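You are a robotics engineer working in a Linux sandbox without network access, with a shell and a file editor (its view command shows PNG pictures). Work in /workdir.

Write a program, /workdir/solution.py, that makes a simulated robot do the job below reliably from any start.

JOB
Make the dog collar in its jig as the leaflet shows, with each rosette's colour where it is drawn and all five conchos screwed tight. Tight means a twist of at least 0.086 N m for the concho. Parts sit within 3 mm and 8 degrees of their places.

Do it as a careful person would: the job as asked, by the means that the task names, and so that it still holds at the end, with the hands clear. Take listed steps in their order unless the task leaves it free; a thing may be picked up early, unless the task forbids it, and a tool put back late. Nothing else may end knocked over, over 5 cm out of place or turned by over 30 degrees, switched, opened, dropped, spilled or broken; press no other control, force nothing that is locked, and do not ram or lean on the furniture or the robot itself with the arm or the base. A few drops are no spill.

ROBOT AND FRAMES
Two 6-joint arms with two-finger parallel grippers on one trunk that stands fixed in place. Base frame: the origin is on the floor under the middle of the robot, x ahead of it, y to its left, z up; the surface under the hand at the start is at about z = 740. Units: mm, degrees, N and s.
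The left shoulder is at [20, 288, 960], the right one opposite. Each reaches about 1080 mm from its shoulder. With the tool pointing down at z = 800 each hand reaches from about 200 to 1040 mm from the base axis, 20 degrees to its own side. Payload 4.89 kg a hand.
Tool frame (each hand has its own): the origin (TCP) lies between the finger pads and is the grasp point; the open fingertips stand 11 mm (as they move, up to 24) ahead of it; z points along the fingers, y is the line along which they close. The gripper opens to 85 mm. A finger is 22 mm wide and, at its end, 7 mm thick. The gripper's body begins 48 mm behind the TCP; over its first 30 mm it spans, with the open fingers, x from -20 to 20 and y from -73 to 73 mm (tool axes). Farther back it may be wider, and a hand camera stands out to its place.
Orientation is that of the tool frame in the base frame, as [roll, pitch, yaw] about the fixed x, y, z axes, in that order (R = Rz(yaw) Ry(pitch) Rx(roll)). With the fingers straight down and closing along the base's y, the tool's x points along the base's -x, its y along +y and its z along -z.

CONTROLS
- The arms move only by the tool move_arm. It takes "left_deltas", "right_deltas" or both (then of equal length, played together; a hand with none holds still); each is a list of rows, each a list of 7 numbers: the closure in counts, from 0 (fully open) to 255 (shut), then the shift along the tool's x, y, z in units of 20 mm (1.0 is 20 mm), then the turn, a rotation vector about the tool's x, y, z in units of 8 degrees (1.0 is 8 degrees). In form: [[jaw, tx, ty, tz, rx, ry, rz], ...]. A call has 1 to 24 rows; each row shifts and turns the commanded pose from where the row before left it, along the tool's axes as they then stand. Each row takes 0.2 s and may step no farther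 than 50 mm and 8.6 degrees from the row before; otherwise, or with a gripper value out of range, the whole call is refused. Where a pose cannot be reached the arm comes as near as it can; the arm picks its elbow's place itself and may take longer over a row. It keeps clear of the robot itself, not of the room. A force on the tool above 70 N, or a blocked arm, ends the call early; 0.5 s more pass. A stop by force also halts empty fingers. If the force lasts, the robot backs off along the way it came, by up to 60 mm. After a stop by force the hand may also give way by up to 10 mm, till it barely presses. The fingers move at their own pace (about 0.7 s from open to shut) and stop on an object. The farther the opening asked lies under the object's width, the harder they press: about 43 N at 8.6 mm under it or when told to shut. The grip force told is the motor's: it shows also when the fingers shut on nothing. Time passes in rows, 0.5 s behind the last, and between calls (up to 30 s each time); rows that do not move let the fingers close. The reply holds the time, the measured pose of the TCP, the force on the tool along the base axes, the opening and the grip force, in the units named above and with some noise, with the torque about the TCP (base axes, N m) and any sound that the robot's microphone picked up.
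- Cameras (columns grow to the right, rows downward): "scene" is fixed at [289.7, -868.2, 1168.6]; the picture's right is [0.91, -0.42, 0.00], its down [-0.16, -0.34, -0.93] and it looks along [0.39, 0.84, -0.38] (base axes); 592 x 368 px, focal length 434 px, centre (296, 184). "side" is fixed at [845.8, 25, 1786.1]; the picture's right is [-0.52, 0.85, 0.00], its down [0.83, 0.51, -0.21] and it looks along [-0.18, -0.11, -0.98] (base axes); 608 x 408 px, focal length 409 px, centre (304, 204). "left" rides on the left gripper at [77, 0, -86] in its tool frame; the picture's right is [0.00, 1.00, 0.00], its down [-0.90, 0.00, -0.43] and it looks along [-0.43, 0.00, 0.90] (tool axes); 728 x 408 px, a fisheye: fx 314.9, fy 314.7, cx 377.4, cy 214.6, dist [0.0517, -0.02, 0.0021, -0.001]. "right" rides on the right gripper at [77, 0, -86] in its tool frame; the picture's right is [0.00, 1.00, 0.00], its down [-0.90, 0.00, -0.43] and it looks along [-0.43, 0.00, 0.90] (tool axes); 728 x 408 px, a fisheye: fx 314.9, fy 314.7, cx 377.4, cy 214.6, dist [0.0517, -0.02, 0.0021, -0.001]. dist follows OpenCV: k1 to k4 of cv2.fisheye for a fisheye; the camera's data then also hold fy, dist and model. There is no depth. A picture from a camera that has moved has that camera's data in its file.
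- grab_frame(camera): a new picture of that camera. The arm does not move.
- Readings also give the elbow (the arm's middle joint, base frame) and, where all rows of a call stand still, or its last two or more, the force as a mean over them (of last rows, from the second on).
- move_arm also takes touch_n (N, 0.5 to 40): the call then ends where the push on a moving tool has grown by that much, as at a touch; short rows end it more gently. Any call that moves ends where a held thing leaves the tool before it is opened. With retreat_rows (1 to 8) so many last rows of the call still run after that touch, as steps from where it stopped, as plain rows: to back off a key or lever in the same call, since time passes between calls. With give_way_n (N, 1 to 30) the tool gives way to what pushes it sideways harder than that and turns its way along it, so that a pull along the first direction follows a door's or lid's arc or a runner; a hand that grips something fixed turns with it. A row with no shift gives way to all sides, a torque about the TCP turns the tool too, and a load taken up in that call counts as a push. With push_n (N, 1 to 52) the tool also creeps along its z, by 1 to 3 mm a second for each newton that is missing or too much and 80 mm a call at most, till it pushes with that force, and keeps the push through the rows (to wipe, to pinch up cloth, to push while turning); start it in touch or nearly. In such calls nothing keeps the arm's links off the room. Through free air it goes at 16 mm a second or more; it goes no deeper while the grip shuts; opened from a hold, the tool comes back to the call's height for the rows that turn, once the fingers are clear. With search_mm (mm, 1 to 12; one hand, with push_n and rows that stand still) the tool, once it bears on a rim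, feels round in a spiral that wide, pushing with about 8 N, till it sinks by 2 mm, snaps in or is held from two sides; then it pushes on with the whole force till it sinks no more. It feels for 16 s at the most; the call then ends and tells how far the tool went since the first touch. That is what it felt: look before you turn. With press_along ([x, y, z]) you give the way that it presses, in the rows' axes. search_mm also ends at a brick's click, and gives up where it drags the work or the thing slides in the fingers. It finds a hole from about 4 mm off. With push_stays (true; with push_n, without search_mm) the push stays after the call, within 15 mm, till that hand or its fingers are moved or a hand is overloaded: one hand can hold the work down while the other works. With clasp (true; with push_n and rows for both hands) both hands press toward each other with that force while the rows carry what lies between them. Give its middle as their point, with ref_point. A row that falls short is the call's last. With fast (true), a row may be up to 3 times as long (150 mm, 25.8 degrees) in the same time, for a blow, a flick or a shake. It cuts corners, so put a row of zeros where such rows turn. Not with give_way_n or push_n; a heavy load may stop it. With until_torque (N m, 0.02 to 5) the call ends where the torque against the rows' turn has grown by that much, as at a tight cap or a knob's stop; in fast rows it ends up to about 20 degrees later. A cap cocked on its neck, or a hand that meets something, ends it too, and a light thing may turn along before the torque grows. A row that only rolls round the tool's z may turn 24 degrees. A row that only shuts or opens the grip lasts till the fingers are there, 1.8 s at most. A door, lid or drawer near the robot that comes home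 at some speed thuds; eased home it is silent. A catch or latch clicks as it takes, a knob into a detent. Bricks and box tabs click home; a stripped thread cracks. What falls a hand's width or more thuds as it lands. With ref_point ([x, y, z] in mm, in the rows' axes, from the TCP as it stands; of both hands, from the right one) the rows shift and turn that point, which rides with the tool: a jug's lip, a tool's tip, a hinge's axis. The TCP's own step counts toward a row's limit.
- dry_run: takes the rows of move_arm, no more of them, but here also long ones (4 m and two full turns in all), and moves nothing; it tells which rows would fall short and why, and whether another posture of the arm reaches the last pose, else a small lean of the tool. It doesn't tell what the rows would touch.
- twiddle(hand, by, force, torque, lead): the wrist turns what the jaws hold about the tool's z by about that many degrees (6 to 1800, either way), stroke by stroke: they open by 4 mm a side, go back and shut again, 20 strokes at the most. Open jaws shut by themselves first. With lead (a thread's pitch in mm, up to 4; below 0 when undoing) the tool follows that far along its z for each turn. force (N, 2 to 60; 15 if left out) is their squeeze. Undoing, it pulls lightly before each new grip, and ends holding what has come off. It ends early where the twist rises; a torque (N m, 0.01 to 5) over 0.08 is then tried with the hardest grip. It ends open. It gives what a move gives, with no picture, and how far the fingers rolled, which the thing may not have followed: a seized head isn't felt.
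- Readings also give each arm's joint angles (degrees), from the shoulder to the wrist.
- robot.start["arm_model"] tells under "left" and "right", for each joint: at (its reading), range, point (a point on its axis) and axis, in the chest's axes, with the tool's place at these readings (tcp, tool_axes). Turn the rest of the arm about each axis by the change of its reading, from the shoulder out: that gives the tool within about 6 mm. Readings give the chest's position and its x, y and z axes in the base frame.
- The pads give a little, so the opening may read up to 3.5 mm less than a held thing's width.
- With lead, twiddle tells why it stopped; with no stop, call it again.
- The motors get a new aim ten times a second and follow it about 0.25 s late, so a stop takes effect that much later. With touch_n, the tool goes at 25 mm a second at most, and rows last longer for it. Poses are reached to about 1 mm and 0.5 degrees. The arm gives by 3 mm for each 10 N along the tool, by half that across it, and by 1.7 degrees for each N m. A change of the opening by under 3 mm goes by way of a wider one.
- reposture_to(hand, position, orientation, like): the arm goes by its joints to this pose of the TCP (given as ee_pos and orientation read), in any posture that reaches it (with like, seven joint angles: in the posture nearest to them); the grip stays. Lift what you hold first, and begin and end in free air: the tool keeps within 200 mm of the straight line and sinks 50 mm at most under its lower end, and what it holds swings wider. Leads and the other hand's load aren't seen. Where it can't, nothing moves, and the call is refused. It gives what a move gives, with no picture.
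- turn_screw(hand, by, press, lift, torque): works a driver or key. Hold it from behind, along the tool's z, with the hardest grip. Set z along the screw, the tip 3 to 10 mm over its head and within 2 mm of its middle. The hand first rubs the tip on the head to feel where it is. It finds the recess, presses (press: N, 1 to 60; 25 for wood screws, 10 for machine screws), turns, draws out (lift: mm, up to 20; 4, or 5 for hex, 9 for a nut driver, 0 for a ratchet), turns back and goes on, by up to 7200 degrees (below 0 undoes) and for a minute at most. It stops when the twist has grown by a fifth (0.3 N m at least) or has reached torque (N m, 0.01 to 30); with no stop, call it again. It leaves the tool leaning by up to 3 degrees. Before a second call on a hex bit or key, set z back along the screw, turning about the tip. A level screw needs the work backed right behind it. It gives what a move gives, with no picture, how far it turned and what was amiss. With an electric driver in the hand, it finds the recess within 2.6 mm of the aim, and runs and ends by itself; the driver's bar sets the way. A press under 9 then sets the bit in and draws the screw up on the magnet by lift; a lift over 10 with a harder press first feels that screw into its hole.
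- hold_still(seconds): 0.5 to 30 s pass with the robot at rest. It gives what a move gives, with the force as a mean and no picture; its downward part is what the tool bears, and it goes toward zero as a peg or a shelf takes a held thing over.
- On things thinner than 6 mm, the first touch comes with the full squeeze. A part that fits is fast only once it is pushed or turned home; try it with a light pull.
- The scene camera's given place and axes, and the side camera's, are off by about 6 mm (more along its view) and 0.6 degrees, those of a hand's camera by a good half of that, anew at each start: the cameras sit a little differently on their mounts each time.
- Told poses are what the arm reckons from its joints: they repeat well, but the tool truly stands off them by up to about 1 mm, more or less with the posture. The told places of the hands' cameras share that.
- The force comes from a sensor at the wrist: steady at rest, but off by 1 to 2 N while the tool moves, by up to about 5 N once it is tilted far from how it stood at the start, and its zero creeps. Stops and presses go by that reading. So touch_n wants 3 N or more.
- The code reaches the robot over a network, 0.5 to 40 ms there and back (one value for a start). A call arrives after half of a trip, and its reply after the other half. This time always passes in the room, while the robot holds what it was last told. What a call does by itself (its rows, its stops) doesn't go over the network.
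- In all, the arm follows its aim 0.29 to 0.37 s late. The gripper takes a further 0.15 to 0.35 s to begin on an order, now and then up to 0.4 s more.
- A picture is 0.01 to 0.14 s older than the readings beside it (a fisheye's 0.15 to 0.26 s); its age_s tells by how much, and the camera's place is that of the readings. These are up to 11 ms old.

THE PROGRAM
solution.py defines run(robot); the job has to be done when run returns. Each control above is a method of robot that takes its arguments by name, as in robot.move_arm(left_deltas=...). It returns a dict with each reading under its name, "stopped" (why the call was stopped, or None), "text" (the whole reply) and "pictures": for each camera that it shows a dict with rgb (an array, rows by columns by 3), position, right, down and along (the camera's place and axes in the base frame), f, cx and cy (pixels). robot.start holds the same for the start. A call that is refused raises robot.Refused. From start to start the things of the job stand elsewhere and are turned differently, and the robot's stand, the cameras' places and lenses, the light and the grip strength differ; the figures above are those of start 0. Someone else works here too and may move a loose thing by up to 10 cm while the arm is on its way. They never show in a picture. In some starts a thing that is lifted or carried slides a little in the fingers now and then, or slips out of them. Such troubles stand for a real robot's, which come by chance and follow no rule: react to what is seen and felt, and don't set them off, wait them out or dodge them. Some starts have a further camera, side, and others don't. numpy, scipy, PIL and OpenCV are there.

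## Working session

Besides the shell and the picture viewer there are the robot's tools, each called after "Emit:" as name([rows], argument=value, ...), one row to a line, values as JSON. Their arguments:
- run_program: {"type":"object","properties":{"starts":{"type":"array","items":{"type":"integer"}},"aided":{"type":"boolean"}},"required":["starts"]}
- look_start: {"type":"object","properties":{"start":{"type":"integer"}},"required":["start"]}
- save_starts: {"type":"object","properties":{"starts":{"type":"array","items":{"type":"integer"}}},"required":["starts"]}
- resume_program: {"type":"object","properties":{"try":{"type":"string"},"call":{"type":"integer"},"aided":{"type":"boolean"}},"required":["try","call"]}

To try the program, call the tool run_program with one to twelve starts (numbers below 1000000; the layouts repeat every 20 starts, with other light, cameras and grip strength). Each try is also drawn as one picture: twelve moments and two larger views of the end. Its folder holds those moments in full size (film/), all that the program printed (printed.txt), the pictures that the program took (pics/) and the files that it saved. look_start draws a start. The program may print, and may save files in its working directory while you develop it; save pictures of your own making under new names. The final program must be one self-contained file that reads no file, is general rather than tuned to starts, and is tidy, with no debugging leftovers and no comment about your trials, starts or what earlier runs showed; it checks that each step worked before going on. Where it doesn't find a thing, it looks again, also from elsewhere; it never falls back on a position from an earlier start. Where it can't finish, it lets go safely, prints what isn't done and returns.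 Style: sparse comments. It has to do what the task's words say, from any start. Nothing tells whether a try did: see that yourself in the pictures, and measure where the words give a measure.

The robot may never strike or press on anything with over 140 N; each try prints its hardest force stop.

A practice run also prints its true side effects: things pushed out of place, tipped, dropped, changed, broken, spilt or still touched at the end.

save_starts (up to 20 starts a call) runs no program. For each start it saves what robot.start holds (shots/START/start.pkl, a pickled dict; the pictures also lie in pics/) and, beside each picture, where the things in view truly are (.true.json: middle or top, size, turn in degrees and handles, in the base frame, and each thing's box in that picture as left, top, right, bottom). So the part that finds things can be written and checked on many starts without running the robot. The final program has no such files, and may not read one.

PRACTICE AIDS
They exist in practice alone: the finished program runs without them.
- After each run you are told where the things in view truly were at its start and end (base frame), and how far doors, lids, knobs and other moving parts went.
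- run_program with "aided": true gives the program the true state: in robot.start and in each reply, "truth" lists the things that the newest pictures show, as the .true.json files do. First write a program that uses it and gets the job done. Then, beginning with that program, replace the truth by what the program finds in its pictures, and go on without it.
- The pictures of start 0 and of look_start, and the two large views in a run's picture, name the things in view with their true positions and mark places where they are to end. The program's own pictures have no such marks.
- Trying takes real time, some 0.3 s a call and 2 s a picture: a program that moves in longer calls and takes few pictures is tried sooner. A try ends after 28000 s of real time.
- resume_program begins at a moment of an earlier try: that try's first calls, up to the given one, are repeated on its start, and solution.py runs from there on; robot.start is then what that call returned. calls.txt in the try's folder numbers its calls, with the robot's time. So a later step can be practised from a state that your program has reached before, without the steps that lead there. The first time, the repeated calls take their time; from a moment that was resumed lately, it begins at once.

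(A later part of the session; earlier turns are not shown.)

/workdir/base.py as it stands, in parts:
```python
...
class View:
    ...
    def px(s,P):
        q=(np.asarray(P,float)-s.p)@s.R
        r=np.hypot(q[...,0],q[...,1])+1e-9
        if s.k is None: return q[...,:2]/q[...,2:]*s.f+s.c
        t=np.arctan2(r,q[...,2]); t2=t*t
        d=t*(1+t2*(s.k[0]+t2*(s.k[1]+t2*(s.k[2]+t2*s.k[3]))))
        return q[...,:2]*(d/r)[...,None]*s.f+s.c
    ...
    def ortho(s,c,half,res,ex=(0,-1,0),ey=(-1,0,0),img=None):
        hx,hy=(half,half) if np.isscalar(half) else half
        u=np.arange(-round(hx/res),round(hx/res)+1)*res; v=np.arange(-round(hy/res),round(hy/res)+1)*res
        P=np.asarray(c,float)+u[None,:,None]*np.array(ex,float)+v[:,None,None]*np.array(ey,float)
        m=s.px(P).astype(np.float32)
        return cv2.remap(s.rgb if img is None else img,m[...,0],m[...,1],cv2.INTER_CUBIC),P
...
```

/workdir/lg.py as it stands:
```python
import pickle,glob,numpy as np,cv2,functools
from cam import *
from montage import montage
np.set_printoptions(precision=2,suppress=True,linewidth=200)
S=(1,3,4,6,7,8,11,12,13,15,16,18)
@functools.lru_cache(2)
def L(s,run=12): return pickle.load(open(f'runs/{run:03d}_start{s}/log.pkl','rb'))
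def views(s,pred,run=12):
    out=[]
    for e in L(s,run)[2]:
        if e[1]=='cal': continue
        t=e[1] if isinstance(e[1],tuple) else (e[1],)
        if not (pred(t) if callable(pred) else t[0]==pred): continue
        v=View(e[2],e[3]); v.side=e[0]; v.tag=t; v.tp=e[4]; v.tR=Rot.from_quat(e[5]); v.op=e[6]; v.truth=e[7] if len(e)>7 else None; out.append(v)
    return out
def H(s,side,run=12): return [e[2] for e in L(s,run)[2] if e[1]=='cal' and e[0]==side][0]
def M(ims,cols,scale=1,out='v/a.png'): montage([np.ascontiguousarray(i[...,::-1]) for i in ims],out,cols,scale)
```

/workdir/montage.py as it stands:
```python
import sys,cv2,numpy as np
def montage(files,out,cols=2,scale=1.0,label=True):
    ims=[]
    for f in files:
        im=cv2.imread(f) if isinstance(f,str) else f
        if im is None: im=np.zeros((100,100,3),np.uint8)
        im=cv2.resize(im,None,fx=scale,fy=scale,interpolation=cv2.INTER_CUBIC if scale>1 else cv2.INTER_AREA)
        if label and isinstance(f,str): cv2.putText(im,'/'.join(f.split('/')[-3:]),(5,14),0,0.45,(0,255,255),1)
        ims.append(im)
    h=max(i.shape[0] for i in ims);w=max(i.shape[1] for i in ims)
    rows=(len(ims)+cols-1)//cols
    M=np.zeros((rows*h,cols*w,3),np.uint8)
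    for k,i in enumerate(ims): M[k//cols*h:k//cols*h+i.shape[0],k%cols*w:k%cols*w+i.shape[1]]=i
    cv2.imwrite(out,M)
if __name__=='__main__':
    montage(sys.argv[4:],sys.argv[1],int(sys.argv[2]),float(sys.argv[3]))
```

View /workdir/v/a.png

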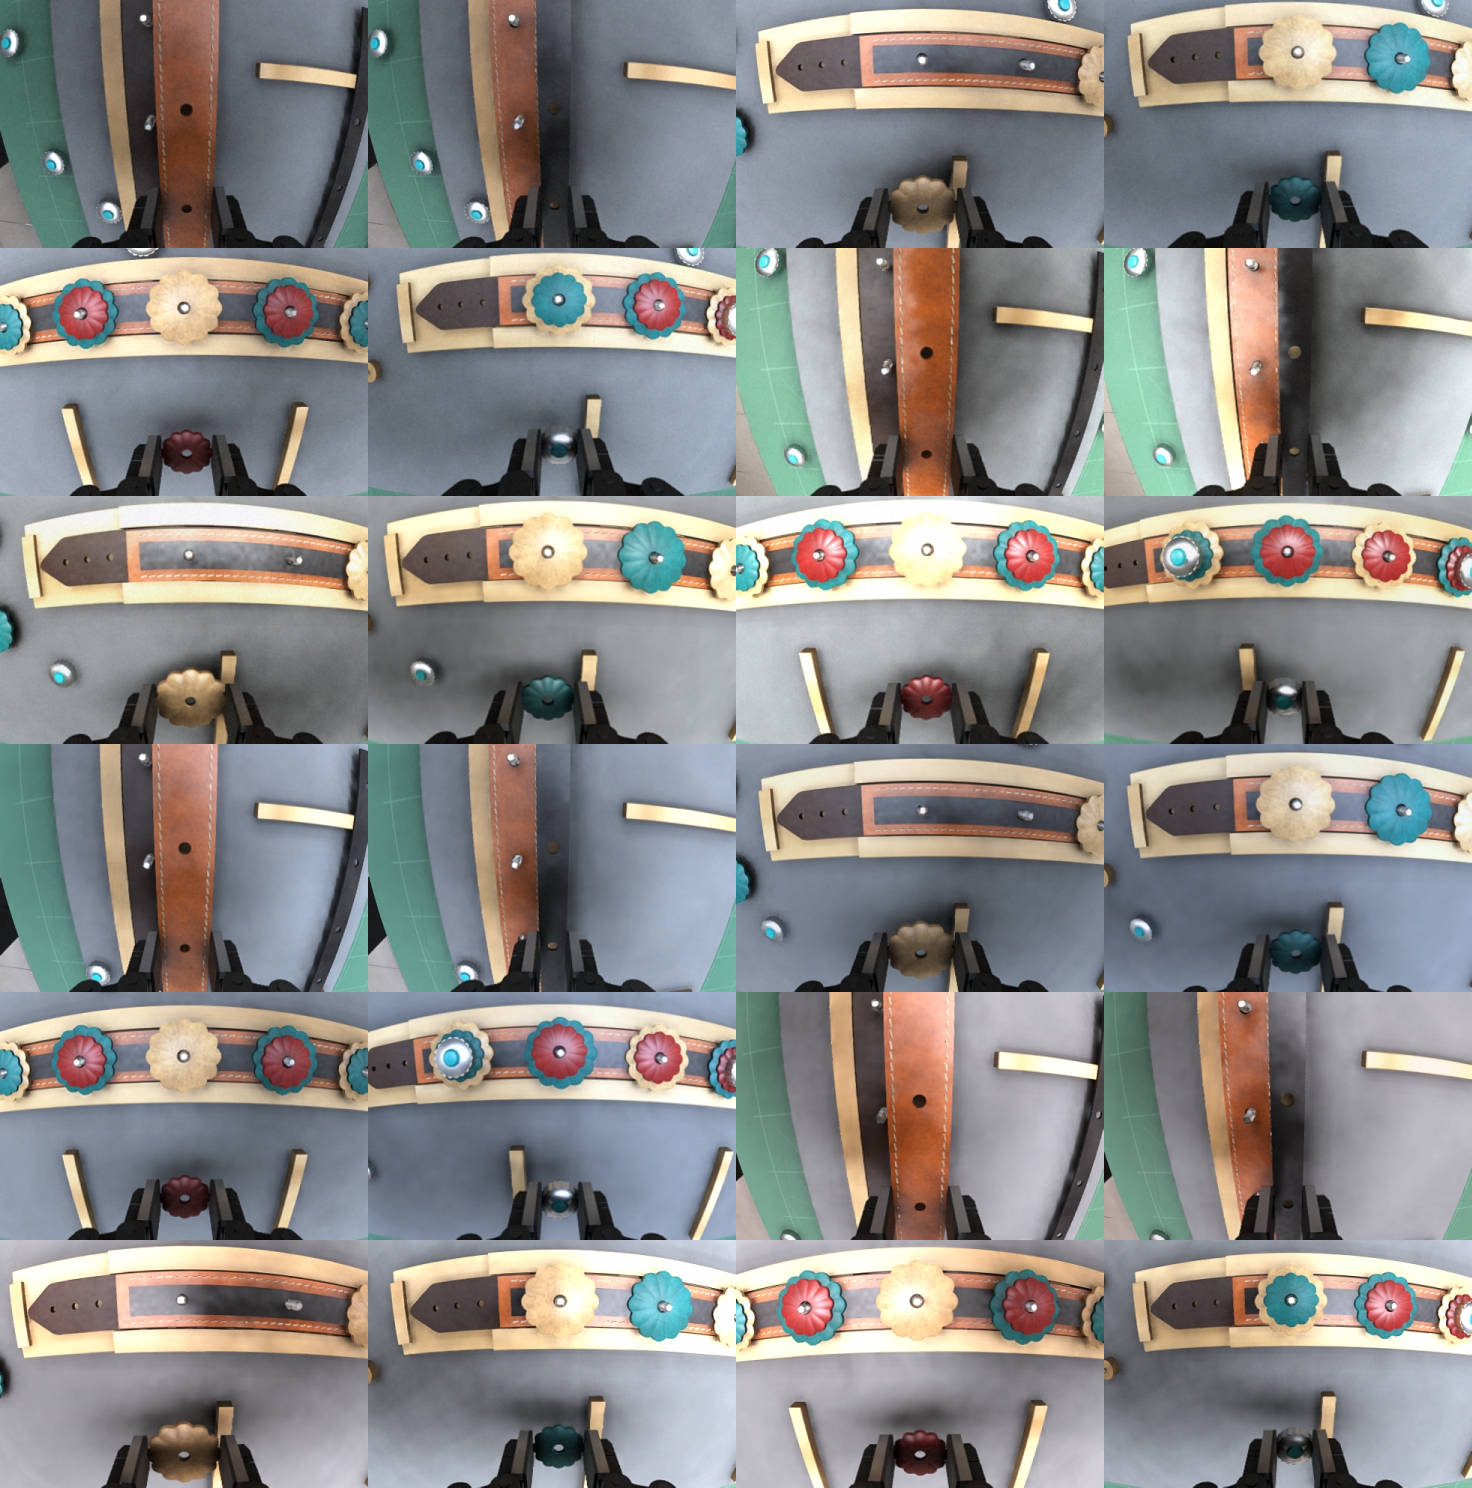

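View /workdir/v/b.png

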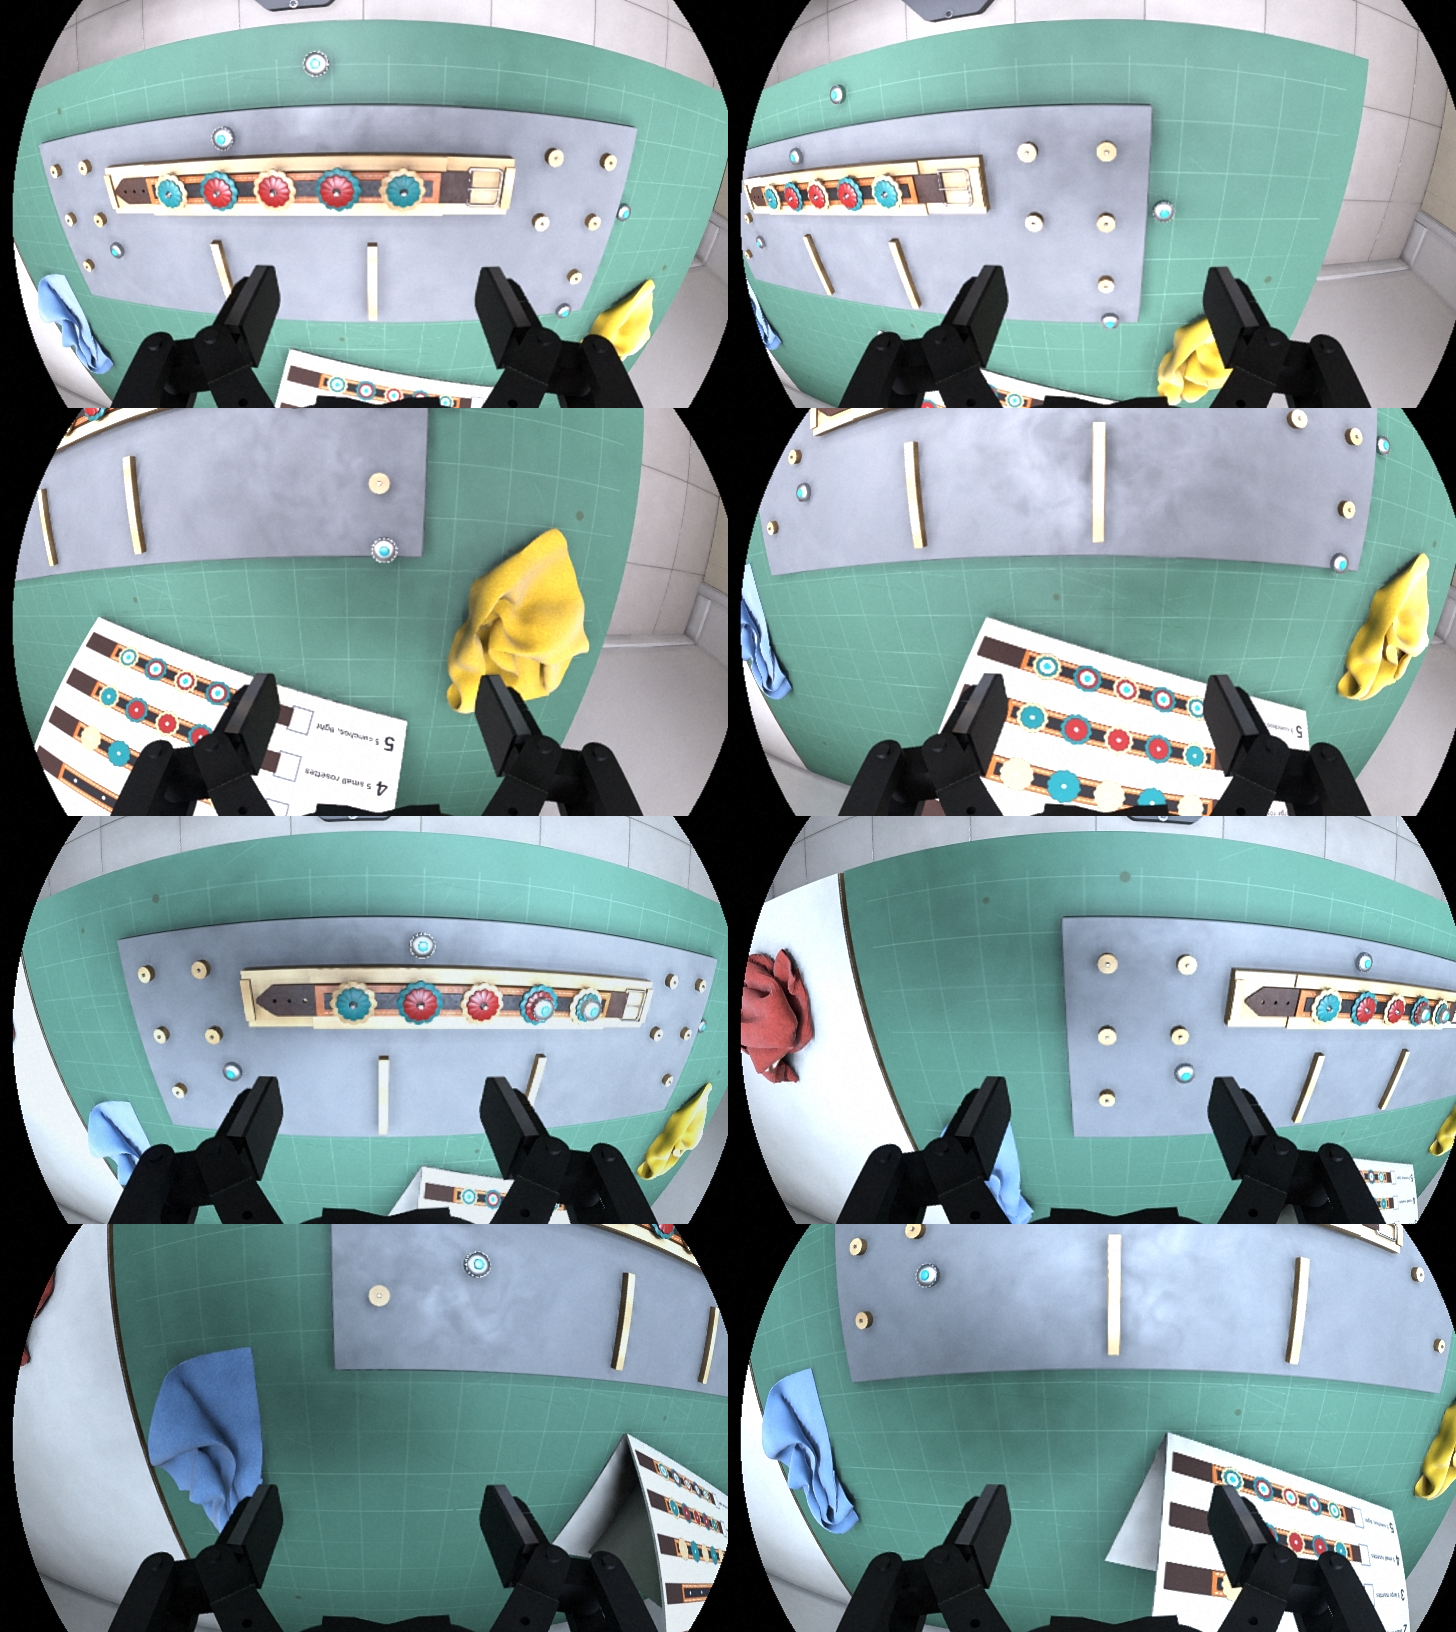

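```bash
cd /workdir && cat > st.py <<'E'
from lg import *
import collections
D=collections.defaultdict(list)
def samp(v,P):
    uv=v.px(P); ok=(uv[:,0]>40)&(uv[:,0]<700)&(uv[:,1]>2)&(uv[:,1]<np.where(abs(uv[:,0]-368)<10,300,240))
    return v.rgb[uv[ok,1].round().astype(int),uv[ok,0].round().astype(int)].astype(float)
def ch(c): l=np.log(c+10); return np.c_[l[:,0]-l[:,1],l[:,2]-l[:,1],l.mean(1)]
ang=np.linspace(0,6.28,24)[:,None]; ring=np.c_[np.cos(ang),np.sin(ang),0*ang]
col={(30,330):'cream',(-115,330):'cream',(-45,260):'cream',(-45,-260):'teal',(-45,-330):'teal',(-115,260):'red',(-45,330):'red',(30,-330):'red',(-115,-260):'teal',(-115,-330):'teal'}
for s in S:
  C=L(s)[0]
  for v in views(s,lambda t:True):
    O=H(s,v.side)[2]; E=O-C; E[2]-=.9
    g=np.array([[x,y,-12.7] for x in range(-150,90,8) for y in range(-360,360,8) if not(-125<x<-45 and abs(y)<225)])+O
    b=samp(v,g)
    if len(b)<100: continue
    ref=np.median(ch(b),0); D['board abs'].append(ref)
    def add(n,P):
        c=samp(v,P)
        if len(c)>=0.7*len(P): D[n].append(np.median(ch(c),0)-ref)
    if v.tag[0]=='jig':
        add('orange',O+[[x,y,0] for x in(-6,6) for y in range(-130,130,10)]); add('base',O+[[x-85,y,3] for x in(-8,8) for y in range(-130,130,10)]); add('rail',O+[[x-85,y,3] for x in(-21,21) for y in range(-130,130,10)])
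    if v.tag[0]=='see' and 'inlay' in v.tag[1]: add('inlay',O+[[60+x,y,-1] for x in(-4,4) for y in range(-130,130,10)])
    if v.tag[0]=='above' and 'ros' in v.tag[1]:
        P=v.tag[2]; k=tuple(int(round(x/5)*5) for x in (P-O)[:2]); add(col[k],P+ring*10+[0,0,3]); rc=col[k]
    if v.tag[0]=='survey': add('mat',O+[[x,y,-25] for x in(-200,-180) for y in range(-200,200,20)]); add('peg',O+[-45,260,-4]+ring*5)
    if v.tag[0]=='concho' and v.tag[2]==0: add('stone',v.tag[1]+[0,0,4]+ring*2.5); add('dome',v.tag[1]+[0,0,2.5]+ring*7.5)
    if v.tag[0] in('side','hover') and 'strip' not in v.tag[1] and 'strap' not in v.tag[1]:
        c=v.tp+v.tR.apply([0,0,17.5]) + E*[1,1,0]; n=v.tag[1]
        if n=='concho': r=2; n='held stone'
        else: r=9; n='held '+({'l':{2:'cream',0:'cream',-2:'cream',1:'teal',-1:'teal'},'s':{2:'teal',-2:'teal',0:'red',1:'red',-1:'red'}}[n[0]][v.tag[2]])
        uv=v.px(c+ring*r); D[n].append(np.median(ch(v.rgb[uv[:,1].round().astype(int),uv[:,0].round().astype(int)].astype(float)),0)-ref)
for n,a in D.items():
    a=np.array(a); h=np.degrees(np.arctan2(a[:,1],a[:,0])); h=(h+170)%360-170 if np.median(a[:,0])>0 else h%360; m=np.hypot(a[:,0],a[:,1])
    print(f'{n:11s}',len(a),'rg',np.percentile(a[:,0],[1,50,99]),'bg',np.percentile(a[:,1],[1,50,99]),'L',np.percentile(a[:,2],[1,50,99]),'hue',np.percentile(h,[1,50,99]).round(),'sat',np.percentile(m,[1,50,99]))
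E
python3 st.py
```

```text
board abs   1079 rg [-0.16 -0.07  0.01] bg [0.   0.1  0.15] L [4.55 5.1  5.39] hue [ 69. 125. 180.] sat [0.02 0.12 0.22]
base        24 rg [0.13 0.15 0.18] bg [-0.07 -0.05 -0.03] L [-0.46 -0.33 -0.14] hue [-22. -18. -14.] sat [0.13 0.16 0.19]
rail        24 rg [0.02 0.1  0.13] bg [-0.25 -0.18 -0.02] L [0.33 0.47 0.62] hue [-81. -61. -37.] sat [0.03 0.19 0.28]
inlay       12 rg [0.01 0.02 0.03] bg [-0.    0.01  0.01] L [-0.51 -0.39 -0.3 ] hue [-0. 16. 39.] sat [0.01 0.02 0.03]
cream       36 rg [0.11 0.21 0.24] bg [-0.36 -0.33 -0.29] L [-0.45 -0.09  0.2 ] hue [-70. -57. -55.] sat [0.31 0.39 0.44]
held cream  72 rg [0.21 0.23 0.26] bg [-0.36 -0.33 -0.29] L [-1.2  -0.68 -0.27] hue [-57. -55. -52.] sat [0.36 0.4  0.44]
teal        48 rg [-0.77 -0.71 -0.6 ] bg [-0.03 -0.01 -0.  ] L [-1.17 -0.75 -0.47] hue [180. 181. 182.] sat [0.6  0.71 0.77]
held teal   96 rg [-0.77 -0.5  -0.32] bg [-0.09 -0.02  0.  ] L [-1.81 -1.22 -0.78] hue [180. 183. 193.] sat [0.33 0.5  0.77]
red         36 rg [0.78 0.9  1.02] bg [-0.07 -0.05 -0.03] L [-1.35 -0.96 -0.64] hue [-5. -3. -2.] sat [0.79 0.9  1.03]
held red    72 rg [0.44 0.62 0.87] bg [-0.15 -0.08 -0.04] L [-1.93 -1.3  -1.14] hue [-13.  -7.  -4.] sat [0.44 0.63 0.87]
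mat         47 rg [-0.33 -0.3  -0.27] bg [-0.17 -0.15 -0.13] L [-0.19 -0.12 -0.03] hue [205. 207. 208.] sat [0.3  0.33 0.38]
peg         51 rg [0.   0.08 0.17] bg [-0.29 -0.19 -0.06] L [0.11 0.28 0.41] hue [-90. -66. -48.] sat [0.06 0.21 0.33]
stone       146 rg [-1.2  -0.57 -0.1 ] bg [-0.14  0.    0.02] L [-0.74  0.02  0.52] hue [178. 180. 232.] sat [0.15 0.57 1.2 ]
dome        147 rg [-0.    0.02  0.05] bg [-0.08 -0.04  0.  ] L [-0.32  0.11  0.63] hue [-98. -55.   3.] sat [0.01 0.04 0.1 ]
held stone  90 rg [-1.13 -0.68 -0.32] bg [-0.13  0.    0.04] L [-2.04 -1.16 -0.74] hue [177. 180. 199.] sat [0.33 0.68 1.13]
```

```bash
cd /workdir && python3 -c "
from lg import *
out=[]
for s in (1,8,12):
  V=views(s,'survey'); r=[]
  for v,P,d in ((V[0],[-155,120,-12.7],[1,0,0]),(V[3],[92,0,-12.7],[1,0,0]),(V[1],[-80,368,-12.7],[0,1,0]),(V[5],[-80,-368,-12.7],[0,1,0]),(V[2],[92,250,-12.7],[1,0,0])):
    O=H(s,v.side)[2]; im,G=v.ortho(O+P,(15,10),0.25,ex=d,ey=np.cross([0,0,1],d)); l=np.log(im.astype(float)+10); p=(l[...,0]-l[...,1]).mean(0); i=np.abs(np.gradient(cv2.GaussianBlur(p[None],(0,0),3)[0])).argmax(); r.append(((G[0,i]-O)@d).round(1))
  print(s,r)
ims=[]
for s in (1,12):
  for v in views(s,lambda t:t[0]=='above' and 'ros' in t[1])[2:7:2]:
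    im,G=v.ortho(v.tag[2]+[0,0,1.75],24,0.2); ims.append(im)
  for v in views(s,lambda t:t[0]=='side' and 'ros' in t[1])[2:7:2]:
    im,G=v.ortho(v.tp+v.tR.apply([0,0,19]),24,0.2); ims.append(np.clip(im*2.,0,255).astype(np.uint8))
for s in (4,18):
  for v in views(s,lambda t:t[0]=='concho' and t[2]):
    im,G=v.ortho(v.tag[1]+[0,0,2],24,0.2); ims.append(im)
M(ims,6)
M([v.rgb for v in views(13,'placed')[:2]],2,1,'v/b.png')
"
```

```text
1 [np.float64(-154.5), np.float64(94.5), np.float64(369.8), np.float64(-370.0), np.float64(95.0)]
8 [np.float64(-155.2), np.float64(94.2), np.float64(369.8), np.float64(-369.0), np.float64(94.5)]
12 [np.float64(-154.8), np.float64(94.8), np.float64(369.0), np.float64(-371.2), np.float64(94.8)]
```

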